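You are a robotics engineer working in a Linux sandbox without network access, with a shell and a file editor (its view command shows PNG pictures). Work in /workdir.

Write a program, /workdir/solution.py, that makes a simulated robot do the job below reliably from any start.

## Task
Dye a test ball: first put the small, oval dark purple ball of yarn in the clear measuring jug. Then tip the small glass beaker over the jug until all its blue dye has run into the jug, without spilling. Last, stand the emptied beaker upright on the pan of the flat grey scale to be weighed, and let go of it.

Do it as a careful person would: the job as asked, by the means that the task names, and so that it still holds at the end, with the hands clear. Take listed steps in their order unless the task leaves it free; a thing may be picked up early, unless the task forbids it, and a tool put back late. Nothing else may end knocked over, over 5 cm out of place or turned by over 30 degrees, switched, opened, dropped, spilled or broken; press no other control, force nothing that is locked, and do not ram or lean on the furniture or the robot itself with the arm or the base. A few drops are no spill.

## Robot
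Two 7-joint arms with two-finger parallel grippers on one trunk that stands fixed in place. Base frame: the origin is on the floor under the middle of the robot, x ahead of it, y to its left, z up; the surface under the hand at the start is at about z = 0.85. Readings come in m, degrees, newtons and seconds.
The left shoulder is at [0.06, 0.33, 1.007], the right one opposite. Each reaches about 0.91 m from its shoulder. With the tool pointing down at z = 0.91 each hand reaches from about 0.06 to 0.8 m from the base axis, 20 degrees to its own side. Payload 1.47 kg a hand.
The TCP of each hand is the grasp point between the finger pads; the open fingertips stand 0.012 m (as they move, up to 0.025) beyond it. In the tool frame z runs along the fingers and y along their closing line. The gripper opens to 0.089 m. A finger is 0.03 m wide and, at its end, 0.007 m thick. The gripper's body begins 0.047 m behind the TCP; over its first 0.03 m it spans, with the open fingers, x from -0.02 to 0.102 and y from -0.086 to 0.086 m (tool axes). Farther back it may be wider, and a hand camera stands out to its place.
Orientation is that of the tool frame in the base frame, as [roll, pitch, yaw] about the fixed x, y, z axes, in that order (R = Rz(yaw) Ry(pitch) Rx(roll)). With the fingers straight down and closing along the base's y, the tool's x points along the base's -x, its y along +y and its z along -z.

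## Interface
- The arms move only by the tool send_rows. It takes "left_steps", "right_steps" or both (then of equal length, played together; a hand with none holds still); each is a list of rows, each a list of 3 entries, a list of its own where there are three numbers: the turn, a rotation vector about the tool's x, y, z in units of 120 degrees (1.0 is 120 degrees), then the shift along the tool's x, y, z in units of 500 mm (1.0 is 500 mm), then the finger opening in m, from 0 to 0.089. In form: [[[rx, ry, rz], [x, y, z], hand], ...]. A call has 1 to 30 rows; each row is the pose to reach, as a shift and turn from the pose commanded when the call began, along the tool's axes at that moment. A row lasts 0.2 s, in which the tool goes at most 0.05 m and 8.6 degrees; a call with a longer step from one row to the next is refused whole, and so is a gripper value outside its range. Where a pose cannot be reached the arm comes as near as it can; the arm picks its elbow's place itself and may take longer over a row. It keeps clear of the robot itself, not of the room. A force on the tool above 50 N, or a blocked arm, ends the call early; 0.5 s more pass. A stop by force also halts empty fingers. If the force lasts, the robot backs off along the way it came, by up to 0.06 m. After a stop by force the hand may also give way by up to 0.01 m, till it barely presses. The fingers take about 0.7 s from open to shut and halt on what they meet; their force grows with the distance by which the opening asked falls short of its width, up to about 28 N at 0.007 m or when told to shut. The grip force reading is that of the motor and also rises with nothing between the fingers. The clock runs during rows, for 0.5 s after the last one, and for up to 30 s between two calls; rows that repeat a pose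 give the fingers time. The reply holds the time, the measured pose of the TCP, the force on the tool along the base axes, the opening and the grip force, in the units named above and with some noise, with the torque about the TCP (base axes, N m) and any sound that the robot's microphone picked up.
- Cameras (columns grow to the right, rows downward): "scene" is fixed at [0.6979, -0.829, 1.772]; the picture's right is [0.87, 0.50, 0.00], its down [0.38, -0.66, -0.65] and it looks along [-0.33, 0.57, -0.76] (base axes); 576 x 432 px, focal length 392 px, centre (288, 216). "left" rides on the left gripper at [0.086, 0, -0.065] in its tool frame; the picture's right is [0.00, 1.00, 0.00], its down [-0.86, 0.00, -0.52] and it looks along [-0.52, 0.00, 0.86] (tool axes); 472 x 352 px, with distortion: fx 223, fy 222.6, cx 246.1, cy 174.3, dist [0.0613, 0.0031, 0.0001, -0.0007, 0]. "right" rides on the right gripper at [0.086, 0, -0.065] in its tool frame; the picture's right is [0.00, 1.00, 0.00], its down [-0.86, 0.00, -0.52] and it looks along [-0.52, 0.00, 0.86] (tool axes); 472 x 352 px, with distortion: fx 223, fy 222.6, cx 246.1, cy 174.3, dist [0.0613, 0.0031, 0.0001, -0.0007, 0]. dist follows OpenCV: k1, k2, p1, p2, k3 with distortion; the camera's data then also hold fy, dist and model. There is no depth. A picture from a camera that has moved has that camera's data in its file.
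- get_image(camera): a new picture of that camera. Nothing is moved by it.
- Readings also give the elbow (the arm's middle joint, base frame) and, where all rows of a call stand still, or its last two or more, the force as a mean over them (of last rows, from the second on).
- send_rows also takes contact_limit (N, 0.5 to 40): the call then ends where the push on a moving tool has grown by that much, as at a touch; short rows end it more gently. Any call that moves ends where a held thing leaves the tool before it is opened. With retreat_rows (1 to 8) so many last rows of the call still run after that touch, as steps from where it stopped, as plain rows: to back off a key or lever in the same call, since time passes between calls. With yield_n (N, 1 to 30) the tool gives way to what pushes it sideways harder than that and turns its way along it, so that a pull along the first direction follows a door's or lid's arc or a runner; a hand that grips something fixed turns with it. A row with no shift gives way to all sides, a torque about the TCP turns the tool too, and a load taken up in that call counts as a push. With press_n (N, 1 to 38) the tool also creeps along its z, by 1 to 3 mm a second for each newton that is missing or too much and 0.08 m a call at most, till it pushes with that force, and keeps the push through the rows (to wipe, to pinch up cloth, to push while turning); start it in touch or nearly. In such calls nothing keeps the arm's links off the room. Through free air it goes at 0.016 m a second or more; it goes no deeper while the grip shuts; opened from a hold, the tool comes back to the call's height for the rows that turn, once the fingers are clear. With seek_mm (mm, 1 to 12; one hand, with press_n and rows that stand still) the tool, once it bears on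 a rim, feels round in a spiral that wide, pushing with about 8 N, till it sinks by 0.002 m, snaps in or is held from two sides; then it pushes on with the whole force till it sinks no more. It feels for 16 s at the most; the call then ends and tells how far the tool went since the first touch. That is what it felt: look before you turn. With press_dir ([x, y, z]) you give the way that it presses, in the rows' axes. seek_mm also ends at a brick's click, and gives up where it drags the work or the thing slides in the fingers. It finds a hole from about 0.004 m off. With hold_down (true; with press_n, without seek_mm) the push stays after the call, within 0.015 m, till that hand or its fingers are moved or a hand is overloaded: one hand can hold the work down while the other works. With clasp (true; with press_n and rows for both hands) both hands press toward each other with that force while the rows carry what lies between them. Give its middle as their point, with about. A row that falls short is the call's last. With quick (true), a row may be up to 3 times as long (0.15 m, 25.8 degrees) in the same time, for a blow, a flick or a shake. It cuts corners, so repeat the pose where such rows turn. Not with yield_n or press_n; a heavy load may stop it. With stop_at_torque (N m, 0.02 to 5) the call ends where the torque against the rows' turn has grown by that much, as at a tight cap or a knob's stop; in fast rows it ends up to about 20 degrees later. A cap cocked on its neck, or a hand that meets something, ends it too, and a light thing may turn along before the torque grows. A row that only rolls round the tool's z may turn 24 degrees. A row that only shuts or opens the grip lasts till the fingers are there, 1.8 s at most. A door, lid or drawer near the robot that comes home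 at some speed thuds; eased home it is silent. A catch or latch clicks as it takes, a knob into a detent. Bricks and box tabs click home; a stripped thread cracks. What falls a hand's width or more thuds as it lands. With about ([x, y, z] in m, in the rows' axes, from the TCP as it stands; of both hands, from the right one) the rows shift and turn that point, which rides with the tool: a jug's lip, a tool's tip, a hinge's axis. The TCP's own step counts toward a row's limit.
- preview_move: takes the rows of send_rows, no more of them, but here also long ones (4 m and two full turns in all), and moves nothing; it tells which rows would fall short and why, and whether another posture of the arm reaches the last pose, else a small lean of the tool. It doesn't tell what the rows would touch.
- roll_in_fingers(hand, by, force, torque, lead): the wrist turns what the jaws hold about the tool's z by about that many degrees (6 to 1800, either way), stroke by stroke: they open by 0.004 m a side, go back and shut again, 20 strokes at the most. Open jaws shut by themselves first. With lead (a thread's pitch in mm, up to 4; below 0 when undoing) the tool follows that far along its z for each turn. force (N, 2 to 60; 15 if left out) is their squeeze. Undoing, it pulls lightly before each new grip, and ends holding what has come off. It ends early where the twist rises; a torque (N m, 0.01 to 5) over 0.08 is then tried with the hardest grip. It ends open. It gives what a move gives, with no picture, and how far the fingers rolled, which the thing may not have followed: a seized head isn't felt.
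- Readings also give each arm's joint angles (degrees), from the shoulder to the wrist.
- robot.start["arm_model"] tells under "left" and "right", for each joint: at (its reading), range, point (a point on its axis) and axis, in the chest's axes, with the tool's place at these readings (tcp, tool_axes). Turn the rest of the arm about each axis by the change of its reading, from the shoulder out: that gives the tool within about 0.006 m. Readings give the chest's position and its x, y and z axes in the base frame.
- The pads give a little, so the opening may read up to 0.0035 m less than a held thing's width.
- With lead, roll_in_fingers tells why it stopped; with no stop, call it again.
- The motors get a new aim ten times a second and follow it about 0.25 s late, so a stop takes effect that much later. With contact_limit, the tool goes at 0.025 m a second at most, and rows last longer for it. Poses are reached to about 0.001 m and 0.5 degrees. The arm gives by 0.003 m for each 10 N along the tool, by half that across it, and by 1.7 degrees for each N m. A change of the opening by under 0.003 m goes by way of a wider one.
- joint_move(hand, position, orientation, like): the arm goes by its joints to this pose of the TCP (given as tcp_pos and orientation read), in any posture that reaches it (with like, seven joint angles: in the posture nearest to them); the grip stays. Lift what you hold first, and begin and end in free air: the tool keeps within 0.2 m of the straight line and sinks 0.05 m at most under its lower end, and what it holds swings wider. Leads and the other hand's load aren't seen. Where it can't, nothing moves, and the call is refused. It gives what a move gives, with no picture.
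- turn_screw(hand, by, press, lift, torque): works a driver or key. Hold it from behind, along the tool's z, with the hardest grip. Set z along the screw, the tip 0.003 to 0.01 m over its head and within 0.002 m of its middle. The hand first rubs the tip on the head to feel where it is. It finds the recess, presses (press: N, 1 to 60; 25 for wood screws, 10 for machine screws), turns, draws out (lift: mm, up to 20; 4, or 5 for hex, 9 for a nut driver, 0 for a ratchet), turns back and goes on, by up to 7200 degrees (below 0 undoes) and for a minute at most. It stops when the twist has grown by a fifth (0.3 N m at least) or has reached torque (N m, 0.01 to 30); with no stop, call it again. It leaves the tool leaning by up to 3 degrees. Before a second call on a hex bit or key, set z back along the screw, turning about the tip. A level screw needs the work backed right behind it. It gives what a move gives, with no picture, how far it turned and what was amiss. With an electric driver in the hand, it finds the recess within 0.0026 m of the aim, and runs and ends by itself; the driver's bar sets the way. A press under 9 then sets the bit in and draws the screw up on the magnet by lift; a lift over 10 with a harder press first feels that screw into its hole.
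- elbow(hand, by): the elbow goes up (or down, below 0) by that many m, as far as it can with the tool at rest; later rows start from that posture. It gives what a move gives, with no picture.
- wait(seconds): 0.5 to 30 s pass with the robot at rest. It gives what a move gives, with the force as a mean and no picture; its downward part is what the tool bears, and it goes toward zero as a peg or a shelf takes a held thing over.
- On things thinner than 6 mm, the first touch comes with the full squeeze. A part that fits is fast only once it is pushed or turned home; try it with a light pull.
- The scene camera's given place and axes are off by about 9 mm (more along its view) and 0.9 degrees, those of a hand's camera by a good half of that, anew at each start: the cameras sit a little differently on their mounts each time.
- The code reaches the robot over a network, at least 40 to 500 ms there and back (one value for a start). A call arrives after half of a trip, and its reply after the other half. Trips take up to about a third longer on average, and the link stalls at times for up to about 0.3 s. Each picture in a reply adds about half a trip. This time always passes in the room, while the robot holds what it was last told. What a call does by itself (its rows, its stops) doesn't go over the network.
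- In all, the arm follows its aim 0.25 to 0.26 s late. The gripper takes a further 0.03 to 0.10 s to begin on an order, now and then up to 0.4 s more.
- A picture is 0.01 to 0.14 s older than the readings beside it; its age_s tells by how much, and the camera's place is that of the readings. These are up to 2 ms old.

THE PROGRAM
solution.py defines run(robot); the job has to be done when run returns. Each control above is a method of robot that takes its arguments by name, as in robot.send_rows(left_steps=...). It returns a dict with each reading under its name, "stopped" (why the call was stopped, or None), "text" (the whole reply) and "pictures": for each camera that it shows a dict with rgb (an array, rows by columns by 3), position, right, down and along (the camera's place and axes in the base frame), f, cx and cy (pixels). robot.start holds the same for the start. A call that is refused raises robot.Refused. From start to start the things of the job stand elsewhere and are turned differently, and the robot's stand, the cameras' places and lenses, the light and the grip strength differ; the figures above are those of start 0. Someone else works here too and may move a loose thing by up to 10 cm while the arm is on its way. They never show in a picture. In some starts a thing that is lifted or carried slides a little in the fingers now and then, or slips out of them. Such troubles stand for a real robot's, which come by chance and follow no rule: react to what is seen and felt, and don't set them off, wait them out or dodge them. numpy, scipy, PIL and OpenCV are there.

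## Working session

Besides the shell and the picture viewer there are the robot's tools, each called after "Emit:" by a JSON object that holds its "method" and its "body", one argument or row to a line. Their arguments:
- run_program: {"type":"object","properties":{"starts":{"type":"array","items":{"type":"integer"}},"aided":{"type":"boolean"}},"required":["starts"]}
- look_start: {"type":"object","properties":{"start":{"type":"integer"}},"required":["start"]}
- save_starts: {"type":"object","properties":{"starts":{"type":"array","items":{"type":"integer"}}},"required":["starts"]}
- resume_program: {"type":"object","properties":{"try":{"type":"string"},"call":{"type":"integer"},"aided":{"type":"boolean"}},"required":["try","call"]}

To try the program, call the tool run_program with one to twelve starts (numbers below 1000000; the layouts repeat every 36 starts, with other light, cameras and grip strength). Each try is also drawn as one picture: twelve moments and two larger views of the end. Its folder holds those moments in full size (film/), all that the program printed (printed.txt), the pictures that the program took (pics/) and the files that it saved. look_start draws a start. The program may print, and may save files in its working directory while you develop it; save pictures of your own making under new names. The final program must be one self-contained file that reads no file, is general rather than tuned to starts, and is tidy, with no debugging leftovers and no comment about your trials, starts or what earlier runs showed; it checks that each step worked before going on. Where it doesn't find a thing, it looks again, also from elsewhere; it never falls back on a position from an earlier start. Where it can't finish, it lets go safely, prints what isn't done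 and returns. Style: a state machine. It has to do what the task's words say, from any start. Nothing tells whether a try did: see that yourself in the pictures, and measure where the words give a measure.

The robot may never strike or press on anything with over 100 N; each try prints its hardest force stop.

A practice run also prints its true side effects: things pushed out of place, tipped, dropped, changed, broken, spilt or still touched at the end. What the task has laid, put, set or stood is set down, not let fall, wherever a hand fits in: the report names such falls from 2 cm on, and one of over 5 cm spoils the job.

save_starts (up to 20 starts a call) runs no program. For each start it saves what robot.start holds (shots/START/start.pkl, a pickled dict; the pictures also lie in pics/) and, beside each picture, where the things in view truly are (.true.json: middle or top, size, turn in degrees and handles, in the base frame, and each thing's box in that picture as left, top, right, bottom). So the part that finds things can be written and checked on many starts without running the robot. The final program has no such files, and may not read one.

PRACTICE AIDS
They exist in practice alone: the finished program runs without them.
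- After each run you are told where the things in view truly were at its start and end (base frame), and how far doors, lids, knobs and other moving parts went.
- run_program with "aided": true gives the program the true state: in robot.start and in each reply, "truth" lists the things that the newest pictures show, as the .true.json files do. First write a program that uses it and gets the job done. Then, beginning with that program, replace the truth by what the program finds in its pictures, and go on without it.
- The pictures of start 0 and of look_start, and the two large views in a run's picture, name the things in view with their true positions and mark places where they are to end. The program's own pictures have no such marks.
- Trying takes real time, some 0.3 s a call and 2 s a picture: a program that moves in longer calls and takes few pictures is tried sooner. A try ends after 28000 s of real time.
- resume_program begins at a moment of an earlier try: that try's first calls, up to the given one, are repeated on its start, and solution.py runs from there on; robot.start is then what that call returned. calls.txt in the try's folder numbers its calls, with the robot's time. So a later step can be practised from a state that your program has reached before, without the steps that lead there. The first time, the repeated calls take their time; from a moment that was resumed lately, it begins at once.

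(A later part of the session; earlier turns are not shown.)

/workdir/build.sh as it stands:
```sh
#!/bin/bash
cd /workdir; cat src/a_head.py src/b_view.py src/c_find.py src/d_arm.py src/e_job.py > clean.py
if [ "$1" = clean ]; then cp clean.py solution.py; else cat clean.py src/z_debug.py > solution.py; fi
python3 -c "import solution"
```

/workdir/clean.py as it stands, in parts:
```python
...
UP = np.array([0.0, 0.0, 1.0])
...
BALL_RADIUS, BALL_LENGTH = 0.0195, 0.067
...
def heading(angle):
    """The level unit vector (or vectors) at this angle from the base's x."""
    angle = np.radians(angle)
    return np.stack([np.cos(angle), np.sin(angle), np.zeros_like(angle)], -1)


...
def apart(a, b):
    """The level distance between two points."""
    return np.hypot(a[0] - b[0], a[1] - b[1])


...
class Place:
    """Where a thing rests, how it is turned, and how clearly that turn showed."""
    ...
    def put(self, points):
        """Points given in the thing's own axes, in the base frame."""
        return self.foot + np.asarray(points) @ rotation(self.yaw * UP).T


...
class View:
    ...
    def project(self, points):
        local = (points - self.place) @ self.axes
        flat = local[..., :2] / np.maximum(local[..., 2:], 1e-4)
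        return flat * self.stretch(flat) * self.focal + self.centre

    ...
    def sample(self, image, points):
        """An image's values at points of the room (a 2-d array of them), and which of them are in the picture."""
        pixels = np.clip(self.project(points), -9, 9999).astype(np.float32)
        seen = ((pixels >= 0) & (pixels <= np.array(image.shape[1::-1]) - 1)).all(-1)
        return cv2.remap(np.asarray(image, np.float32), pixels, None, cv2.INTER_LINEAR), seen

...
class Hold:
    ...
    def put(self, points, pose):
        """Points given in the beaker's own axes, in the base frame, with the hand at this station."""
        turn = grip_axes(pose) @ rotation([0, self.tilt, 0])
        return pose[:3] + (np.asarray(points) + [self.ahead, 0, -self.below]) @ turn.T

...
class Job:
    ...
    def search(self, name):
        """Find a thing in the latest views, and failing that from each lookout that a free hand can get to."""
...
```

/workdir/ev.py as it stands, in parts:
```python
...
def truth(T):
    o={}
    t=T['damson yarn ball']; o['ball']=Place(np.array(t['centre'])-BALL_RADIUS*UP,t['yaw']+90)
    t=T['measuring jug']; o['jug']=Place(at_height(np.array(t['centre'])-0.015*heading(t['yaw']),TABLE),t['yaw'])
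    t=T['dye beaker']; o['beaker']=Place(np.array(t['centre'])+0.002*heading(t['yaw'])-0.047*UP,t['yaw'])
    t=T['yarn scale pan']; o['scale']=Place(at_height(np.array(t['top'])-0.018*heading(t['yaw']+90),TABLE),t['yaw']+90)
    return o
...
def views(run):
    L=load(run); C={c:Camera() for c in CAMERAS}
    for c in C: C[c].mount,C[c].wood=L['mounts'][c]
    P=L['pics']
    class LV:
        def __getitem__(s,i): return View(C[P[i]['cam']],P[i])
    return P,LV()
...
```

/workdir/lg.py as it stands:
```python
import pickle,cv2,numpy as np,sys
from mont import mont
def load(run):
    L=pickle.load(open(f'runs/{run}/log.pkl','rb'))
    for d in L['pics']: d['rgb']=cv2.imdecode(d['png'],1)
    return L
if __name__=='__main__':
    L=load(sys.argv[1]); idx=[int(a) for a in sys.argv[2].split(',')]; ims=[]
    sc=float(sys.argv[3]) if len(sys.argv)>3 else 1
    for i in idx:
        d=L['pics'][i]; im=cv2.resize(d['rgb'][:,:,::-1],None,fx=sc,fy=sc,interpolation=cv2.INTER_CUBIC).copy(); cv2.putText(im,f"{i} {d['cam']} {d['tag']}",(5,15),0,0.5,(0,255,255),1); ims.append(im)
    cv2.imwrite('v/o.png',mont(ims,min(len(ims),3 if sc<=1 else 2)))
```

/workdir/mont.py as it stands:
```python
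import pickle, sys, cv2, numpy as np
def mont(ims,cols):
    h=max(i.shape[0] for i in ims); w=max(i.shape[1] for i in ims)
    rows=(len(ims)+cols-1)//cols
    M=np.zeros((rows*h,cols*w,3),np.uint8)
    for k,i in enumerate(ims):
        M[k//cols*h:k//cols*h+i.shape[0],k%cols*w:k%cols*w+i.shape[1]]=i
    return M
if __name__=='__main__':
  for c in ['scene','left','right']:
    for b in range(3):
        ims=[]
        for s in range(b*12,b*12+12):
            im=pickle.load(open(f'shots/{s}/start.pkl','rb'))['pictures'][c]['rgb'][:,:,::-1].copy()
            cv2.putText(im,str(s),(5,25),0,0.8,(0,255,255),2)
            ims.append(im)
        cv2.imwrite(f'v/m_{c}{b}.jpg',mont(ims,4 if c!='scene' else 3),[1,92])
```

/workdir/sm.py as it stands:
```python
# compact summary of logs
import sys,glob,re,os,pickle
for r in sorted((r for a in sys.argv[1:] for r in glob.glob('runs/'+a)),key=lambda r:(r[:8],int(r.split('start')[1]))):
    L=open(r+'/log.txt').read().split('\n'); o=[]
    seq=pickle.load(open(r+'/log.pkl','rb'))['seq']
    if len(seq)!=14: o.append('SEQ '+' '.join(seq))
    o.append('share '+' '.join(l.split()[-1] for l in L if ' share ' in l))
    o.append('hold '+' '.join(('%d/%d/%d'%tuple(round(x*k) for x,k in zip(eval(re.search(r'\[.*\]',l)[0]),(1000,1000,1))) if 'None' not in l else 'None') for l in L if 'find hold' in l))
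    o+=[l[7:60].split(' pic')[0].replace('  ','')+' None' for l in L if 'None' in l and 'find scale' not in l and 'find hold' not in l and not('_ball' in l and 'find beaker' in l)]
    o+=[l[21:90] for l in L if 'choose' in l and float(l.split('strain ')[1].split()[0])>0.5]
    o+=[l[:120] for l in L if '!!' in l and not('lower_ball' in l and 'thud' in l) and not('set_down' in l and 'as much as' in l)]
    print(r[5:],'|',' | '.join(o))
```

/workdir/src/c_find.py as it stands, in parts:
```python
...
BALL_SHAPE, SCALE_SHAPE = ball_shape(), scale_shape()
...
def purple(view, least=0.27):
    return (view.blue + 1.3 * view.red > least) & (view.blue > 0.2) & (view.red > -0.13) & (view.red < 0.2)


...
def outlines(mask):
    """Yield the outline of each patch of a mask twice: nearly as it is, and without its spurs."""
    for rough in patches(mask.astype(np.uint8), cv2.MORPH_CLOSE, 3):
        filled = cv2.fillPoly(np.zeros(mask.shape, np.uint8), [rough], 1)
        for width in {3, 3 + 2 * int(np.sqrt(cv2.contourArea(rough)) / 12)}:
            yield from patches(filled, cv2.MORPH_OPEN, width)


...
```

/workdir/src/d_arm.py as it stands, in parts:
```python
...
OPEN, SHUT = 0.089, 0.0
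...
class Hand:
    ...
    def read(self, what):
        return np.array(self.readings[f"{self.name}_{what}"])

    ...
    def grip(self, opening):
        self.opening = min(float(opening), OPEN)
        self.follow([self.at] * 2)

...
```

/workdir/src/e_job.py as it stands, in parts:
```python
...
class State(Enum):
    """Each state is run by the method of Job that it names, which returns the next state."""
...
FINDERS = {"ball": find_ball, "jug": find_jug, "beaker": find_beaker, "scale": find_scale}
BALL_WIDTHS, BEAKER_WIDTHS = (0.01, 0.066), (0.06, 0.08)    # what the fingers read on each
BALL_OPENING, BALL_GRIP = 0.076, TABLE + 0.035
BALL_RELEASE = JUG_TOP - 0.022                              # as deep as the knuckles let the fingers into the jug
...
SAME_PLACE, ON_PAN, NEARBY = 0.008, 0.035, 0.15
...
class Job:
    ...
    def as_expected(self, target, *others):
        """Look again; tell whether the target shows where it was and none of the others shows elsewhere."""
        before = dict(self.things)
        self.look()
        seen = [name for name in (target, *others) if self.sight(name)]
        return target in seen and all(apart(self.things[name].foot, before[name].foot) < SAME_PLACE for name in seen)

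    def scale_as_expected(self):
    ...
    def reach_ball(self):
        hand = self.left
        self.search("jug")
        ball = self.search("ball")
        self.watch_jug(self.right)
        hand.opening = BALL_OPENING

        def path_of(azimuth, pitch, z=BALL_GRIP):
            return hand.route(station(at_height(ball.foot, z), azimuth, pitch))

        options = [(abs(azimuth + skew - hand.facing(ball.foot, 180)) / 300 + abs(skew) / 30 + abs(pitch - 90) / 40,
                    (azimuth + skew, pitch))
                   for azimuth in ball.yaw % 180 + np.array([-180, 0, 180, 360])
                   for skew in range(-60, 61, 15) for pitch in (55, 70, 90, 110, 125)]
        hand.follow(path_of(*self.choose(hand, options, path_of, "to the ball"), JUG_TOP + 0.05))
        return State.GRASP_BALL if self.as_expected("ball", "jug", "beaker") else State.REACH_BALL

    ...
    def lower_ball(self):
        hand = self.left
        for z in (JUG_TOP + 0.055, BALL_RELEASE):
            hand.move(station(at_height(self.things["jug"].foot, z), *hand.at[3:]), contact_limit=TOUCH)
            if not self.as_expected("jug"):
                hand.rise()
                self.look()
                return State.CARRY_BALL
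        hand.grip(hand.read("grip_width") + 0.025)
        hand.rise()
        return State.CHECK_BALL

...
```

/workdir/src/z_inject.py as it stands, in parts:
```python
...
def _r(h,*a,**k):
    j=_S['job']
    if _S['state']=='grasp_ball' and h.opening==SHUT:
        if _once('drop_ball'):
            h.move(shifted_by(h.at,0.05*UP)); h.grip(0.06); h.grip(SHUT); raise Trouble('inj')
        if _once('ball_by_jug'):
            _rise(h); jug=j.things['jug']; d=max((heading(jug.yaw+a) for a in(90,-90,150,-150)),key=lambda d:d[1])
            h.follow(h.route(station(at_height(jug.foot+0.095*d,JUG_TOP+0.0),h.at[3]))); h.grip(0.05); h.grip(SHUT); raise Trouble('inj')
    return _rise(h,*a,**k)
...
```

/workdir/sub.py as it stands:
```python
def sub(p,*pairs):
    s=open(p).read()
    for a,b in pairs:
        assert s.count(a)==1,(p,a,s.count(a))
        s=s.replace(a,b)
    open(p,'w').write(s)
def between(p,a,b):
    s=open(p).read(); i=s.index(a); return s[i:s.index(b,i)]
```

```bash
cd /workdir; time OMP_NUM_THREADS=1 python3 sim3.py 0.075 0.09 432
```

```text
1 ball d=0.079 ball [0.42 0.23] 1 jug [0.41 0.16] -127   1 t= 22 reach_ball: no clear way to the ball; reach_ball: tried 2 times 
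2 ball d=0.081 ball [0.34 0.2 ] -8 jug [0.33 0.12] -11   2 t= 22 reach_ball: no clear way to the ball; reach_ball: tried 2 times 
3 ball d=0.076 ball [0.38 0.26] 5 jug [0.35 0.19] -5   3 t= 22 reach_ball: no clear way to the ball; reach_ball: tried 2 times 
37 jug d=0.085 ball [0.43 0.33] 0 jug [0.4  0.25] -133   1 t= 22 reach_ball: no clear way to the ball; reach_ball: tried 2 times 
38 jug d=0.087 ball [0.38 0.28] 0 jug [0.39 0.19] -17   2 t= 22 reach_ball: no clear way to the ball; reach_ball: tried 2 times 
39 jug d=0.085 ball [0.43 0.33] 0 jug [0.41 0.25] 5   3 t= 22 reach_ball: no clear way to the ball; reach_ball: tried 2 times 
61 jug d=0.087 ball [0.43 0.23] 0 jug [0.39 0.16] 153  25 t= 22 reach_ball: no clear way to the ball; reach_ball: tried 2 times 
73 ball d=0.087 ball [0.42 0.24] -12 jug [0.41 0.16] -127   1 t= 22 reach_ball: no clear way to the ball; reach_ball: tried 2 times 
97 ball d=0.077 ball [0.37 0.17] 8 jug [0.35 0.09] 164  25 t= 22 reach_ball: no clear way to the ball; reach_ball: tried 2 times 
109 jug d=0.090 ball [0.43 0.33] 0 jug [0.42 0.24] -135   1 t= 22 reach_ball: no clear way to the ball; reach_ball: tried 2 times 
110 jug d=0.078 ball [0.38 0.28] 0 jug [0.37 0.2 ] -17   2 t= 22 reach_ball: no clear way to the ball; reach_ball: tried 2 times 
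111 jug d=0.089 ball [0.43 0.33] 0 jug [0.41 0.24] 3   3 t= 22 reach_ball: no clear way to the ball; reach_ball: tried 2 times 
115 jug d=0.087 ball [0.38 0.28] 0 jug [0.39 0.19] -81   7 t= 22 reach_ball: no clear way to the ball; reach_ball: tried 2 times 
123 jug d=0.090 ball [0.43 0.28] 0 jug [0.4 0.2] 104  15 t= 22 reach_ball: no clear way to the ball; reach_ball: tried 2 times 
133 jug d=0.079 ball [0.43 0.23] 0 jug [0.39 0.16] 168  25 t= 22 reach_ball: no clear way to the ball; reach_ball: tried 2 times 
145 ball d=0.085 ball [0.42 0.24] 3 jug [0.41 0.16] -127   1 t= 22 reach_ball: no clear way to the ball; reach_ball: tried 2 times 
151 ball d=0.078 ball [0.44 0.21] -6 jug [0.44 0.13] -95   7 t= 22 reach_ball: no clear way to the ball; reach_ball: tried 2 times 
181 jug d=0.089 ball [0.43 0.33] 0 jug [0.43 0.24] -128   1 t= 22 reach_ball: no clear way to the ball; reach_ball: tried 2 times 
182 jug d=0.079 ball [0.38 0.28] 0 jug [0.35 0.21] -24   2 t= 22 reach_ball: no clear way to the ball; reach_ball: tried 2 times 
183 jug d=0.080 ball [0.43 0.33] 0 jug [0.42 0.25] -13   3 t= 22 reach_ball: no clear way to the ball; reach_ball: tried 2 times 
187 jug d=0.083 ball [0.38 0.28] 0 jug [0.38 0.2 ] -87   7 t= 22 reach_ball: no clear way to the ball; reach_ball: tried 2 times 
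205 jug d=0.080 ball [0.43 0.23] 0 jug [0.37 0.19] 173  25 t= 22 reach_ball: no clear way to the ball; reach_ball: tried 2 times 
217 ball d=0.086 ball [0.42 0.24] 6 jug [0.41 0.16] -127   1 t= 22 reach_ball: no clear way to the ball; reach_ball: tried 2 times 
223 ball d=0.087 ball [0.43 0.22] 0 jug [0.44 0.13] -95   7 t= 22 reach_ball: no clear way to the ball; reach_ball: tried 2 times 
253 jug d=0.085 ball [0.43 0.33] 0 jug [0.42 0.25] -132   1 t= 22 reach_ball: no clear way to the ball; reach_ball: tried 2 times 
254 jug d=0.082 ball [0.38 0.28] 0 jug [0.37 0.2 ] -21   2 t= 22 reach_ball: no clear way to the ball; reach_ball: tried 2 times 
255 jug d=0.083 ball [0.43 0.33] 0 jug [0.4  0.25] -2   3 t= 22 reach_ball: no clear way to the ball; reach_ball: tried 2 times 
277 jug d=0.079 ball [0.43 0.23] 0 jug [0.38 0.17] 170  25 t= 22 reach_ball: no clear way to the ball; reach_ball: tried 2 times 
289 ball d=0.083 ball [0.43 0.23] 8 jug [0.41 0.16] -127   1 t= 22 reach_ball: no clear way to the ball; reach_ball: tried 2 times 
290 ball d=0.081 ball [0.34 0.2 ] 11 jug [0.33 0.12] -11   2 t= 22 reach_ball: no clear way to the ball; reach_ball: tried 2 times 
291 ball d=0.084 ball [0.36 0.27] 0 jug [0.35 0.19] -5   3 t= 22 reach_ball: no clear way to the ball; reach_ball: tried 2 times 
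313 ball d=0.083 ball [0.35 0.18] -8 jug [0.35 0.09] 164  25 t= 22 reach_ball: no clear way to the ball; reach_ball: tried 2 times 
325 jug d=0.085 ball [0.43 0.33] 0 jug [0.44 0.25] -139   1 t= 22 reach_ball: no clear way to the ball; reach_ball: tried 2 times 
326 jug d=0.084 ball [0.38 0.28] 0 jug [0.35 0.2 ] -16   2 t= 22 reach_ball: no clear way to the ball; reach_ball: tried 2 times 
327 jug d=0.084 ball [0.43 0.33] 0 jug [0.37 0.28] -10   3 t= 22 reach_ball: no clear way to the ball; reach_ball: tried 2 times 
339 jug d=0.090 ball [0.43 0.28] 0 jug [0.39 0.2 ] 110  15 t= 22 reach_ball: no clear way to the ball; reach_ball: tried 2 times 
367 ball d=0.080 ball [0.45 0.21] -14 jug [0.44 0.13] -95   7 t= 22 reach_ball: no clear way to the ball; reach_ball: tried 2 times 
397 jug d=0.077 ball [0.43 0.33] 0 jug [0.42 0.26] -128   1 t= 22 reach_ball: no clear way to the ball; reach_ball: tried 2 times 
398 jug d=0.082 ball [0.38 0.28] 0 jug [0.34 0.21] -11   2 t= 22 reach_ball: no clear way to the ball; reach_ball: tried 2 times 
399 jug d=0.076 ball [0.43 0.33] 0 jug [0.4  0.26] -17   3 t= 22 reach_ball: no clear way to the ball; reach_ball: tried 2 times 
40 failed of 62
real	1m39.979s
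user	3m14.609s
sys	0m1.526s
```

```bash
cd /workdir; python3 - <<'E'
from sub import *
sub('src/e_job.py',
("BALL_WIDTHS, BEAKER_WIDTHS = (0.01, 0.066), (0.06, 0.08)","BALL_WIDTHS, BEAKER_WIDTHS = (0.01, 0.073), (0.06, 0.08)"),
("BALL_OPENING, BALL_GRIP = 0.076,","BALL_OPENING, BALL_GRIP = 0.078,"),
("for skew in range(-60, 61, 15) for pitch in (55, 70, 90, 110, 125)]","for skew in range(-75, 91, 15) for pitch in (55, 70, 90, 110, 125)]"),
('''return State.GRASP_BALL if self.as_expected("ball", "jug", "beaker") else State.REACH_BALL''','''return State.GRASP_BALL if self.as_expected("jug", "ball", "beaker") else State.REACH_BALL'''),
('''hand.grip(hand.read("grip_width") + 0.025)''','''hand.grip(min(hand.read("grip_width") + 0.025, BALL_OPENING))'''),
('''        return target in seen and all(apart(self.things[name].foot, before[name].foot) < SAME_PLACE for name in seen)
''','''        self.setbacks[self.last_choice] += target not in seen
        return target in seen and all(apart(self.things[name].foot, before[name].foot) < SAME_PLACE for name in seen)
'''))
sub('src/d_arm.py',("self.opening = min(float(opening), OPEN)","self.opening = float(opening)"))
E
./build.sh; time OMP_NUM_THREADS=1 python3 sim3.py 0.075 0.09 432 | tail -12;  OMP_NUM_THREADS=1 python3 sim.py | grep -v "| *$"
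```

```text
123 jug d=0.090 ball [0.43 0.28] 0 jug [0.4 0.2] 104  15 t= 22 reach_ball: no clear way to the ball; reach_ball: tried 2 times 
133 jug d=0.079 ball [0.43 0.23] 0 jug [0.39 0.16] 168  25 t= 22 reach_ball: no clear way to the ball; reach_ball: tried 2 times 
182 jug d=0.079 ball [0.38 0.28] 0 jug [0.35 0.21] -24   2 t= 22 reach_ball: no clear way to the ball; reach_ball: tried 2 times 
205 jug d=0.080 ball [0.43 0.23] 0 jug [0.37 0.19] 173  25 t= 22 reach_ball: no clear way to the ball; reach_ball: tried 2 times 
277 jug d=0.079 ball [0.43 0.23] 0 jug [0.38 0.17] 170  25 t= 22 reach_ball: no clear way to the ball; reach_ball: tried 2 times 
289 ball d=0.083 ball [0.43 0.23] 8 jug [0.41 0.16] -127   1 t= 22 reach_ball: no clear way to the ball; reach_ball: tried 2 times 
327 jug d=0.084 ball [0.43 0.33] 0 jug [0.37 0.28] -10   3 t= 22 reach_ball: no clear way to the ball; reach_ball: tried 2 times 
339 jug d=0.090 ball [0.43 0.28] 0 jug [0.39 0.2 ] 110  15 t= 22 reach_ball: no clear way to the ball; reach_ball: tried 2 times 
397 jug d=0.077 ball [0.43 0.33] 0 jug [0.42 0.26] -128   1 t= 22 reach_ball: no clear way to the ball; reach_ball: tried 2 times 
398 jug d=0.082 ball [0.38 0.28] 0 jug [0.34 0.21] -11   2 t= 22 reach_ball: no clear way to the ball; reach_ball: tried 2 times 
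399 jug d=0.076 ball [0.43 0.33] 0 jug [0.4  0.26] -17   3 t= 22 reach_ball: no clear way to the ball; reach_ball: tried 2 times 
13 failed of 62
real	1m57.015s
user	3m47.454s
sys	0m1.155s
```

```bash
cd /workdir; sed -i 's/JUG_TOP+0.0),h.at\[3\]/JUG_TOP+0.01),h.at[3]/' src/z_inject.py; ./build.sh; cat src/z_inject.py >> solution.py; echo "_INJ={'ball_by_jug','on_table'}" >> solution.py; python3 -c "import solution"
```

```text
(no output)
```

Emit:
{"method": "run_program", "body": {
  "starts": [12,21,2,7],
  "aided": true
}}

```text
start 12: the program ran to its end; ended at 299 s after 258 calls; force stops 0; side effects: none; picture: runs/017_start12/film.png
truly, at the start (base frame, m): damson yarn ball middle [0.483, 0.28, 0.869], turned -90.0 degrees; measuring jug middle [0.384, 0.041, 0.922], turned 55.0 degrees; dye beaker middle [0.598, -0.158, 0.897], turned -164.0 degrees; yarn scale pan top [0.708, -0.399, 0.868], turned -86.0 degrees
truly, at the end (base frame, m): damson yarn ball middle [0.296, 0.041, 0.869], turned -52.0 degrees; measuring jug middle [0.384, 0.041, 0.922], turned 56.0 degrees; dye beaker middle [0.598, -0.158, 0.897], turned -164.0 degrees; yarn scale pan top [0.708, -0.399, 0.868], turned -86.0 degrees; navy yarn ball middle [0.656, 0.026, 0.873], turned -173.0 degrees; silver marl yarn cop middle [0.787, 0.032, 0.919], turned 83.0 degrees
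truly, parts that move: yarn scale tare button slides from 0 (shut) to 2 (open) mm: -0 at the start, -0 to -0 on the way, -0 at the end; lint roller drum turns from 0 (shut) to 360 (open) degrees: -0 at the start, -0 to -0 on the way, -0 at the end
grasp_ball: inj
reach_ball: the ball is nowhere to be seen
reach_ball: the ball is nowhere to be seen
reach_ball: the ball is nowhere to be seen
reach_ball: the ball is nowhere to be seen
reach_ball: the ball is nowhere to be seen
reach_ball: tried 8 times
Not done: the ball in the jug, the dye poured into the jug, the beaker standing on the scale

start 21: the program ran to its end; ended at 201 s after 158 calls; force stops 0; side effects: none; picture: runs/017_start21/film.png
truly, at the start (base frame, m): damson yarn ball middle [0.384, 0.28, 0.869], turned -90.0 degrees; measuring jug middle [0.365, 0.061, 0.922], turned 13.0 degrees; dye beaker middle [0.261, -0.232, 0.897], turned 136.0 degrees; yarn scale pan top [0.608, -0.399, 0.868], turned -86.0 degrees
truly, at the end (base frame, m): damson yarn ball middle [0.327, 0.127, 0.869], turned -90.0 degrees; measuring jug middle [0.366, 0.057, 0.922], turned 15.0 degrees; dye beaker middle [0.261, -0.232, 0.897], turned 136.0 degrees; yarn scale pan top [0.608, -0.399, 0.868], turned -86.0 degrees; navy yarn ball middle [0.556, 0.026, 0.873], turned -173.0 degrees; silver marl yarn cop middle [0.687, 0.032, 0.919], turned 83.0 degrees; shaggy cream yarn cop middle [0.686, 0.102, 0.901], turned 66.0 degrees; denim heather yarn cop middle [0.655, -0.015, 0.875], turned -70.0 degrees; yarn scale tare button middle [0.508, -0.461, 0.869], slid to -0.0 (shut 0.0, open 0.002); maroon yarn cop middle [0.649, 0.327, 0.873], turned -6.0 degrees; yarn scale middle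 [0.59, -0.4, 0.859], turned -86.0 degrees
truly, parts that move: yarn scale tare button slides from 0 (shut) to 2 (open) mm: -0 at the start, -0 to -0 on the way, -0 at the end
grasp_ball: inj
reach_ball: tried 8 times
Not done: the ball in the jug, the dye poured into the jug, the beaker standing on the scale

start 2: the program ran to its end; ended at 571 s after 325 calls; force stops 0; side effects: none; picture: runs/017_start2/film.png
truly, at the start (base frame, m): damson yarn ball middle [0.384, 0.28, 0.869], turned -90.0 degrees; measuring jug middle [0.348, 0.114, 0.922], turned -11.0 degrees; dye beaker middle [0.246, -0.047, 0.897], turned -156.0 degrees; yarn scale pan top [0.608, -0.399, 0.868], turned -86.0 degrees
truly, at the end (base frame, m): damson yarn ball middle [0.325, 0.114, 0.882], turned 96.0 degrees; measuring jug middle [0.348, 0.111, 0.922], turned -11.0 degrees; dye beaker middle [0.607, -0.398, 0.915], turned 136.0 degrees; yarn scale pan top [0.608, -0.399, 0.868], turned -86.0 degrees; yarn scale middle [0.59, -0.4, 0.859], turned -86.0 degrees; yarn scale tare button middle [0.508, -0.461, 0.869], slid to -0.0 (shut 0.0, open 0.002); lint roller drum middle [0.608, -0.549, 0.876], turned to -0.0 degrees (shut 0.0, open 360.0); lint roller middle [0.552, -0.549, 0.876], turned 0.0 degrees; stapler arm middle [0.711, -0.6, 0.891], turned to -0.0 degrees (shut 0.0, open 9.0); stapler middle [0.71, -0.6, 0.866], turned 10.0 degrees; bottle yarn ball middle [0.887, -0.413, 0.895], turned 30.0 degrees; heather yarn ball middle [0.887, -0.507, 0.895], turned 70.0 degrees; rust yarn cop middle [0.485, 0.525, 0.876], turned 83.0 degrees; ball basket middle [0.93, -0.46, 0.915], turned -90.0 degrees; moss yarn ball middle [0.794,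 -0.106, 0.879], turned -172.0 degrees; charcoal marl yarn cop middle [0.756, -0.06, 0.925], turned 80.0 degrees
truly, parts that move: yarn scale tare button slides from 0 (shut) to 2 (open) mm: -0 at the start, -0 to -0 on the way, -0 at the end; lint roller drum turns from 0 (shut) to 360 (open) degrees: -0 at the start, -0 to -0 on the way, -0 at the end; stapler arm turns from 0 (shut) to 9 (open) degrees: -0 at the start, -0 to -0 on the way, -0 at the end
grasp_ball: inj
Done: the ball in the jug, the dye poured into the jug, the beaker standing on the scale

start 7: the program ran to its end; ended at 399 s after 245 calls; force stops 0; side effects: none; picture: runs/017_start7/film.png
truly, at the start (base frame, m): damson yarn ball middle [0.384, 0.28, 0.869], turned -90.0 degrees; measuring jug middle [0.442, 0.119, 0.922], turned -95.0 degrees; dye beaker middle [0.264, 0.002, 0.897], turned 129.0 degrees; yarn scale pan top [0.608, -0.399, 0.868], turned -86.0 degrees
truly, at the end (base frame, m): damson yarn ball middle [0.433, 0.139, 0.882], turned -129.0 degrees; measuring jug middle [0.442, 0.119, 0.922], turned -95.0 degrees; dye beaker middle [0.61, -0.398, 0.915], turned 60.0 degrees; yarn scale pan top [0.608, -0.399, 0.868], turned -86.0 degrees; yarn scale middle [0.59, -0.4, 0.859], turned -86.0 degrees; yarn scale tare button middle [0.508, -0.461, 0.869], slid to -0.0 (shut 0.0, open 0.002); lint roller drum middle [0.608, -0.549, 0.876], turned to -0.0 degrees (shut 0.0, open 360.0); lint roller middle [0.552, -0.549, 0.876], turned 0.0 degrees; stapler arm middle [0.711, -0.6, 0.891], turned to -0.0 degrees (shut 0.0, open 9.0); stapler middle [0.71, -0.6, 0.866], turned 10.0 degrees; bottle yarn ball middle [0.887, -0.413,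 0.895], turned 30.0 degrees; heather yarn ball middle [0.887, -0.507, 0.895], turned 70.0 degrees; rust yarn cop middle [0.485, 0.525, 0.876], turned 83.0 degrees; ball basket middle [0.93, -0.46, 0.915], turned -90.0 degrees; charcoal marl yarn cop middle [0.756, -0.06, 0.925], turned 80.0 degrees; threaded madder yarn cop middle [0.65, -0.79, 1.018], turned -90.0 degrees
truly, parts that move: yarn scale tare button slides from 0 (shut) to 2 (open) mm: -0 at the start, -0 to -0 on the way, -0 at the end; lint roller drum turns from 0 (shut) to 360 (open) degrees: -0 at the start, -0 to -0 on the way, -0 at the end; stapler arm turns from 0 (shut) to 9 (open) degrees: -0 at the start, -0 to -0 on the way, -0 at the end
grasp_ball: inj
Done: the ball in the jug, the dye poured into the jug, the beaker standing on the scale
```

```bash
cd /workdir; python3 sm.py '017_start2' '017_start7' | cut -c1-2500; for s in 12 21; do echo == $s; grep "find ball\|choose to the ball\|!!\|TRUE" runs/017_start$s/log.txt | cut -c1-110 | awk '/ball_by_jug/{f=1} f' | head -22; done
```

```text
017_start2 | SEQ survey reach_ball grasp_ball recover reach_ball grasp_ball reach_ball grasp_ball reach_ball grasp_ball reach_ball grasp_ball reach_ball grasp_ball reach_ball grasp_ball reach_ball grasp_ball carry_ball lower_ball check_ball reach_beaker grasp_beaker carry_dye pour check_dye carry_beaker set_down check_beaker reach_beaker grasp_beaker carry_beaker set_down check_beaker | share 0.39 0.58 | hold 3/71/0 3/68/1 2/69/0 3/72/-2 1/68/0 2/69/0 8/69/-1 8/70/-2 | reach_ballfind ball None | grasp_ballfind ball None | reach_ballfind ball None | reach_ballfind ball None | grasp_ballfind ball None | reach_ballfind ball None | reach_ballfind ball None | grasp_ballfind ball None | reach_ballfind ball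 None | reach_ballfind ball None | grasp_ballfind ball None | reach_ballfind ball None | reach_ballfind ball None | grasp_ballfind ball None | reach_ballfind ball None | reach_ballfind ball None | grasp_ballfind ball None | reach_ballfind ball None | choose to the ball [254.17, 55.0] strain 0.77 1.8s | choose to the ball [254.91, 55.0] strain 0.80 1.9s | choose to the ball [255.26, 55.0] strain 0.79 2.3s | choose to the ball [239.54, 55.0] strain 2.17 2.1s | choose to the ball [269.72, 55.0] strain 1.21 2.0s | choose to the ball [254.35, 55.0] strain 0.90 2.2s | choose to the ball [239.56, 70.0] strain 2.77 2.0s |   48.9 grasp_ball    !! inject ball_by_jug |   56.7 grasp_ball    !! heard: thud |  459.1 set_down      !! inject on_table
017_start7 | SEQ survey reach_ball grasp_ball recover reach_ball grasp_ball reach_ball grasp_ball reach_ball grasp_ball reach_ball grasp_ball carry_ball lower_ball check_ball reach_beaker grasp_beaker carry_dye pour check_dye carry_beaker set_down check_beaker reach_beaker grasp_beaker carry_beaker set_down check_beaker | share 0.52 0.68 | hold 4/72/-1 5/72/-1 7/72/2 4/72/-1 7/68/1 6/69/0 4/70/0 4/71/0 | choose to the ball [299.32, 55.0] strain 1.48 1.7s | choose to the ball [299.24, 55.0] strain 1.48 1.8s | choose to the ball [299.02, 55.0] strain 1.61 2.1s | choose to the ball [313.28, 55.0] strain 1.98 1.9s |   46.3 grasp_ball    !! inject ball_by_jug |   53.5 grasp_ball    !! heard: thud |  297.6 set_down      !! inject on_table
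== 12
  42.6 grasp_ball    !! inject ball_by_jug
  51.2 grasp_ball    !! heard: thud
  56.6 recover       TRUE moved damson yarn ball [0.296, 0.041, 0.869] -52.0 90
  56.6 recover       find ball pic 17 None 0.1s
  62.0 reach_ball    find ball pic 20 None 0.1s
  67.5 reach_ball    find ball pic 23 ([0.2947, 0.0423, 0.85], 45, 0.0) 0.0s
  67.5 reach_ball    choose to the ball [-0.45, 55.0] strain 2.65 2.0s
  79.0 reach_ball    find ball pic 26 None 0.0s
  85.7 grasp_ball    find ball pic 29 ([0.3004, 0.0418, 0.85], -145, 0.0) 0.0s
  90.8 grasp_ball    find ball pic 32 None 0.1s
  95.9 reach_ball    find ball pic 35 None 0.0s
 105.2 reach_ball    find ball pic 38 None 0.0s
 110.0 reach_ball    find ball pic 41 None 0.0s
 113.5 reach_ball    find ball pic 44 None 0.0s
 117.1 reach_ball    find ball pic 47 None 0.0s
 120.8 reach_ball    find ball pic 50 None 0.1s
 124.5 reach_ball    find ball pic 53 None 0.0s
 126.8 recover       find ball pic 56 None 0.1s
 132.0 reach_ball    find ball pic 59 None 0.0s
 136.9 reach_ball    find ball pic 62 None 0.0s
 140.1 reach_ball    find ball pic 65 None 0.0s
 143.6 reach_ball    find ball pic 68 None 0.0s
== 21
  39.5 grasp_ball    !! inject ball_by_jug
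  46.5 grasp_ball    !! heard: thud
  51.4 recover       TRUE moved damson yarn ball [0.327, 0.127, 0.869] -90.0 90
  51.4 recover       TRUE moved measuring jug [0.366, 0.057, 0.922] 15.0 0
  51.4 recover       find ball pic 17 ([0.3271, 0.1276, 0.85], -179, 0.0) 0.0s
  51.4 reach_ball    find ball pic 17 ([0.3271, 0.1276, 0.85], -179, 0.0) 0.0s
  51.4 reach_ball    choose to the ball [286.4, 55.0] strain 2.42 2.1s
  59.9 reach_ball    find ball pic 20 ([0.3254, 0.1269, 0.85], 180, 0.0) 0.0s
  65.8 grasp_ball    find ball pic 23 ([0.3265, 0.1265, 0.85], 183, 0.0) 0.0s
  70.2 grasp_ball    find ball pic 26 None 0.0s
  74.6 reach_ball    find ball pic 29 ([0.3255, 0.1268, 0.85], 180, 0.0) 0.0s
  74.6 reach_ball    choose to the ball [285.35, 55.0] strain 2.48 2.5s
  80.3 reach_ball    find ball pic 32 ([0.3256, 0.1271, 0.85], -179, 0.0) 0.0s
  86.2 grasp_ball    find ball pic 35 ([0.3271, 0.1256, 0.85], 184, 0.0) 0.1s
  90.7 grasp_ball    find ball pic 38 None 0.1s
  95.3 reach_ball    find ball pic 41 ([0.3256, 0.1266, 0.85], -178, 0.0) 0.0s
  95.3 reach_ball    choose to the ball [286.55, 55.0] strain 2.46 2.7s
 101.3 reach_ball    find ball pic 44 ([0.3258, 0.1266, 0.85], 180, 0.0) 0.0s
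 107.2 grasp_ball    find ball pic 47 ([0.3273, 0.1255, 0.85], 184, 0.0) 0.1s
 111.7 grasp_ball    find ball pic 50 ([0.3276, 0.1159, 0.85], 201, 0.0) 0.1s
 116.0 reach_ball    find ball pic 53 ([0.3257, 0.1269, 0.85], -179, 0.0) 0.0s
 116.0 reach_ball    choose to the ball [285.59, 55.0] strain 2.44 2.7s
```

```bash
cd /workdir; grep "find ball" runs/017_start7/log.txt | cut -c1-100 | head -24; cat > t27.py <<'E'
from ev import *
ims=[]
for a in sys.argv[1:]:
    run,idx=a.split(':'); P,V=views(run)
    for i in map(int,idx.split(',')):
        v=V[i]; im=np.ascontiguousarray(P[i]['rgb'][:,:,::-1]); b=truth(P[i]['truth'])['ball']
        for o in outlines(purple(v)): cv2.polylines(im,[o],True,(0,255,0),1)
        h=cv2.convexHull(np.clip(v.project(b.put(BALL_SHAPE)),-999,999).astype(np.int32)); cv2.polylines(im,[h],True,(0,0,255),1)
        cv2.putText(im,f"{run} {i} {P[i]['cam']}",(5,15),0,0.5,(0,255,255),1); ims.append(im[:352,:472] if im.shape[0]==352 else im[40:392,50:522])
cv2.imwrite('v/o.png',mont(ims,3))
E
python3 t27.py 017_start21:21,24,48 017_start12:27,30,36,39,45 017_start7:24
```

```text
  14.3 survey        find ball pic 5 ([0.3826, 0.2795, 0.85], 180, 0.0) 0.0s
  14.3 reach_ball    find ball pic 5 ([0.3826, 0.2795, 0.85], 180, 0.0) 0.0s
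  27.9 reach_ball    find ball pic 8 ([0.3842, 0.2805, 0.85], -180, 0.0) 0.0s
  35.4 grasp_ball    find ball pic 11 ([0.3843, 0.2805, 0.85], 181, 0.0) 0.0s
  41.5 grasp_ball    find ball pic 14 ([0.3844, 0.2804, 0.85], 181, 0.0) 0.1s
  59.1 recover       find ball pic 17 ([0.3994, 0.2188, 0.85], 149, 0.0) 0.0s
  59.1 reach_ball    find ball pic 17 ([0.3994, 0.2188, 0.85], 149, 0.0) 0.0s
  69.9 reach_ball    find ball pic 20 ([0.3996, 0.2187, 0.85], 149, 0.0) 0.0s
  77.1 grasp_ball    find ball pic 23 ([0.4015, 0.215, 0.85], 151, 0.0) 0.0s
  83.0 grasp_ball    find ball pic 26 ([0.4186, 0.1856, 0.85], 160, 0.0) 0.0s
  88.8 reach_ball    find ball pic 29 ([0.3994, 0.2188, 0.85], 149, 0.0) 0.0s
  95.7 reach_ball    find ball pic 32 ([0.3999, 0.2186, 0.85], 149, 0.0) 0.0s
 103.0 grasp_ball    find ball pic 35 ([0.4007, 0.2161, 0.85], 150, 0.0) 0.0s
 108.7 grasp_ball    find ball pic 38 ([0.4164, 0.1816, 0.85], 84, 0.0) 0.1s
 114.6 reach_ball    find ball pic 41 ([0.3999, 0.2186, 0.85], 149, 0.0) 0.0s
 121.8 reach_ball    find ball pic 44 ([0.3999, 0.2185, 0.85], 149, 0.0) 0.0s
 129.0 grasp_ball    find ball pic 47 ([0.4011, 0.2157, 0.85], 150, 0.0) 0.0s
 134.8 grasp_ball    find ball pic 50 ([0.4207, 0.1708, 0.85], 69, 0.0) 0.1s
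 140.6 reach_ball    find ball pic 53 ([0.3996, 0.2184, 0.85], 148, 0.0) 0.0s
 148.0 reach_ball    find ball pic 56 ([0.3996, 0.2186, 0.85], 149, 0.0) 0.0s
 155.5 grasp_ball    find ball pic 59 ([0.4, 0.2182, 0.85], 149, 0.0) 0.1s
 161.4 grasp_ball    find ball pic 62 ([0.3999, 0.2181, 0.85], 149, 0.0) 0.0s
```

View /workdir/v/o.png

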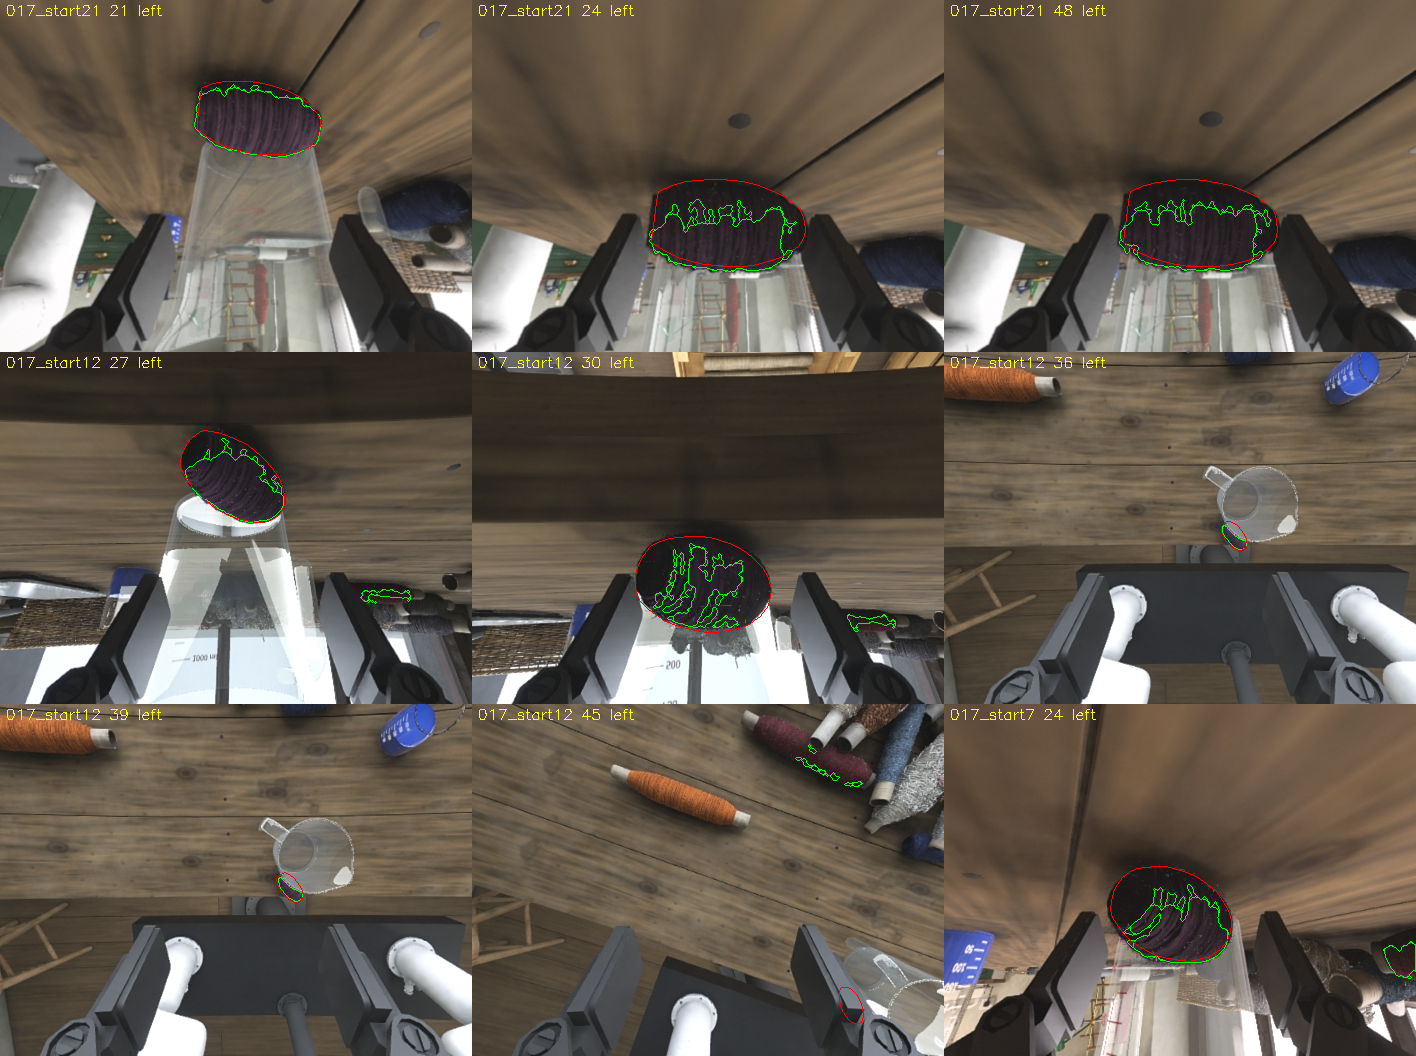

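```bash
cd /workdir; cat > t28.py <<'E'
from ev import *
import re,os
core=0.8*(BALL_SHAPE-BALL_RADIUS*UP)+BALL_RADIUS*UP
for run in sorted(os.path.basename(r) for a in sys.argv[1:] for r in glob.glob('runs/'+a)):
    P,V=views(run); L=open(f'runs/{run}/log.txt').read().split('\n'); b=None; out=[]; nj=0
    for l in L:
        if 'find jug' in l and 'None' in l and ('grasp_ball' in l or 'reach_ball' in l): nj+=1
        if 'find ball' not in l: continue
        if 'grasp_ball' not in l:
            if 'None' not in l: f,y,_=eval(re.search(r'\(.*\)',l)[0]); b=Place(np.array(f),y)
            continue
        v=V[int(l.split('pic ')[1].split()[0])-2]
        m=(v.blue>0.12)&(v.light<-0.3)
        f=lambda p:v.sample(m,p.put(core)[None])[0].mean()
        out.append('%.2f/%.2f/%.2f'%(f(b),*[max(f(Place(b.foot+d*heading(a),b.yaw)) for a in range(0,360,30)) for d in(0.015,0.03)]))
    print(run,nj,' '.join(out[:8]))
E
OMP_NUM_THREADS=1 python3 t28.py '01[4567]*'
```

```text
014_start10 0 0.05/0.23/0.17 0.52/0.54/0.48
014_start11 0 0.00/0.09/0.06 0.18/0.34/0.34
014_start14 0 0.01/0.14/0.10 0.22/0.29/0.38
014_start15 0 0.04/0.20/0.14 0.54/0.63/0.45
014_start16 0 0.02/0.14/0.12 0.15/0.26/0.34
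014_start19 0 0.03/0.16/0.12 0.43/0.47/0.41
014_start20 0 0.03/0.17/0.11 0.19/0.27/0.32
014_start22 0 0.11/0.23/0.19 0.32/0.37/0.39
014_start24 0 0.09/0.24/0.19 0.46/0.45/0.37
014_start25 0 0.07/0.20/0.15 0.61/0.58/0.46
014_start26 0 0.04/0.16/0.11 0.19/0.26/0.34
014_start28 0 0.06/0.20/0.16 0.42/0.48/0.44
015_start10 0 0.07/0.23/0.19 0.54/0.54/0.48
015_start14 0 0.01/0.16/0.10 0.24/0.29/0.39
015_start15 0 0.01/0.17/0.12 0.53/0.62/0.47
015_start28 0 0.06/0.19/0.16 0.41/0.48/0.44
015_start29 0 0.02/0.14/0.08 0.23/0.31/0.39
015_start30 0 0.60/0.62/0.47 0.85/0.82/0.68
015_start31 0 0.02/0.16/0.13 0.32/0.42/0.36
015_start32 0 0.00/0.08/0.05 0.10/0.21/0.29
015_start33 0 0.01/0.11/0.09 0.28/0.33/0.37
015_start37 0 0.05/0.19/0.12 0.20/0.32/0.33
015_start38 0 0.08/0.23/0.18 0.46/0.47/0.41
015_start39 0 0.01/0.14/0.09 0.20/0.28/0.35
016_start12 0 0.00/0.09/0.05 0.22/0.28/0.36 0.05/0.21/0.17 0.63/0.70/0.53
016_start21 0 0.00/0.11/0.07 0.24/0.34/0.38 0.01/0.15/0.11 0.24/0.37/0.36
016_start27 0 0.00/0.07/0.05 0.24/0.34/0.38 0.02/0.11/0.10 0.20/0.28/0.32
016_start5 0 0.48/0.46/0.34 0.67/0.61/0.57 0.36/0.43/0.30 0.13/0.30/0.22 0.97/0.97/0.84 1.00/0.92/0.64 1.00/1.00/1.00
017_start12 0 0.00/0.08/0.06 0.17/0.28/0.32 0.99/0.86/0.63 0.99/1.00/1.00 1.00/0.87/0.65 1.00/1.00/1.00
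017_start2 0 0.63/0.64/0.49 0.54/0.52/0.44 1.00/0.93/0.68 1.00/1.00/1.00 0.97/0.91/0.68 1.00/1.00/1.00 0.87/0.85/0.62 1.00/1.00/1.00
017_start21 0 0.02/0.18/0.13 0.24/0.36/0.35 0.88/0.78/0.53 1.00/1.00/1.00 0.95/0.82/0.54 1.00/1.00/1.00 0.88/0.81/0.53 1.00/1.00/1.00
017_start7 0 0.03/0.16/0.10 0.42/0.48/0.42 0.89/0.84/0.52 1.00/1.00/1.00 0.82/0.81/0.52 1.00/1.00/1.00 0.82/0.80/0.52 1.00/1.00/1.00
```

```bash
cd /workdir; sed -i 's/m=(v.blue>0.12)&(v.light<-0.3)/m=purple(v)|(v.blue>0.12)\&(v.light<-0.3)/' t28.py; OMP_NUM_THREADS=1 python3 t28.py '01[4567]*'
```

```text
014_start10 0 1.00/0.92/0.65 1.00/0.98/0.76
014_start11 0 1.00/0.88/0.61 1.00/0.93/0.72
014_start14 0 1.00/0.86/0.60 1.00/0.90/0.70
014_start15 0 1.00/0.90/0.63 1.00/1.00/0.86
014_start16 0 1.00/0.90/0.64 1.00/0.96/0.73
014_start19 0 1.00/0.89/0.63 1.00/0.97/0.74
014_start20 0 1.00/0.88/0.61 1.00/0.89/0.69
014_start22 0 1.00/0.88/0.61 1.00/0.92/0.71
014_start24 0 1.00/0.87/0.60 1.00/0.91/0.71
014_start25 0 1.00/0.86/0.59 1.00/0.90/0.68
014_start26 0 1.00/0.86/0.60 1.00/0.89/0.68
014_start28 0 1.00/0.89/0.62 1.00/0.95/0.72
015_start10 0 1.00/0.91/0.64 1.00/0.98/0.76
015_start14 0 1.00/0.87/0.61 1.00/0.90/0.70
015_start15 0 1.00/0.90/0.63 1.00/1.00/0.87
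015_start28 0 1.00/0.88/0.61 1.00/0.93/0.71
015_start29 0 1.00/0.84/0.59 1.00/0.89/0.69
015_start30 0 1.00/0.91/0.64 1.00/0.96/0.73
015_start31 0 1.00/0.90/0.63 1.00/0.97/0.74
015_start32 0 1.00/0.88/0.61 1.00/0.90/0.70
015_start33 0 1.00/0.90/0.63 1.00/0.97/0.74
015_start37 0 1.00/0.88/0.61 1.00/0.91/0.70
015_start38 0 1.00/0.92/0.65 1.00/1.00/0.80
015_start39 0 1.00/0.89/0.62 1.00/0.93/0.73
016_start12 0 1.00/0.84/0.58 1.00/0.90/0.67 1.00/0.90/0.66 1.00/1.00/0.88
016_start21 0 1.00/0.89/0.62 1.00/0.96/0.74 1.00/0.89/0.63 1.00/0.98/0.77
016_start27 0 1.00/0.89/0.63 1.00/0.96/0.76 1.00/0.91/0.64 1.00/0.98/0.76
016_start5 0 1.00/0.90/0.62 1.00/0.91/0.71 1.00/0.90/0.68 1.00/0.90/0.68 1.00/1.00/0.88 1.00/0.92/0.64 1.00/1.00/1.00
017_start12 0 1.00/0.85/0.59 1.00/0.90/0.66 1.00/0.86/0.65 0.99/1.00/1.00 1.00/0.89/0.66 1.00/1.00/1.00
017_start2 0 1.00/0.94/0.68 1.00/1.00/0.81 1.00/0.96/0.70 1.00/1.00/1.00 1.00/0.95/0.70 1.00/1.00/1.00 1.00/0.95/0.70 1.00/1.00/1.00
017_start21 0 1.00/0.89/0.63 1.00/0.96/0.74 1.00/0.92/0.66 1.00/1.00/1.00 1.00/0.91/0.65 1.00/1.00/1.00 1.00/0.91/0.66 1.00/1.00/1.00
017_start7 0 1.00/0.89/0.61 1.00/0.94/0.72 1.00/0.92/0.67 1.00/1.00/1.00 1.00/0.91/0.67 1.00/1.00/1.00 1.00/0.91/0.67 1.00/1.00/1.00
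```

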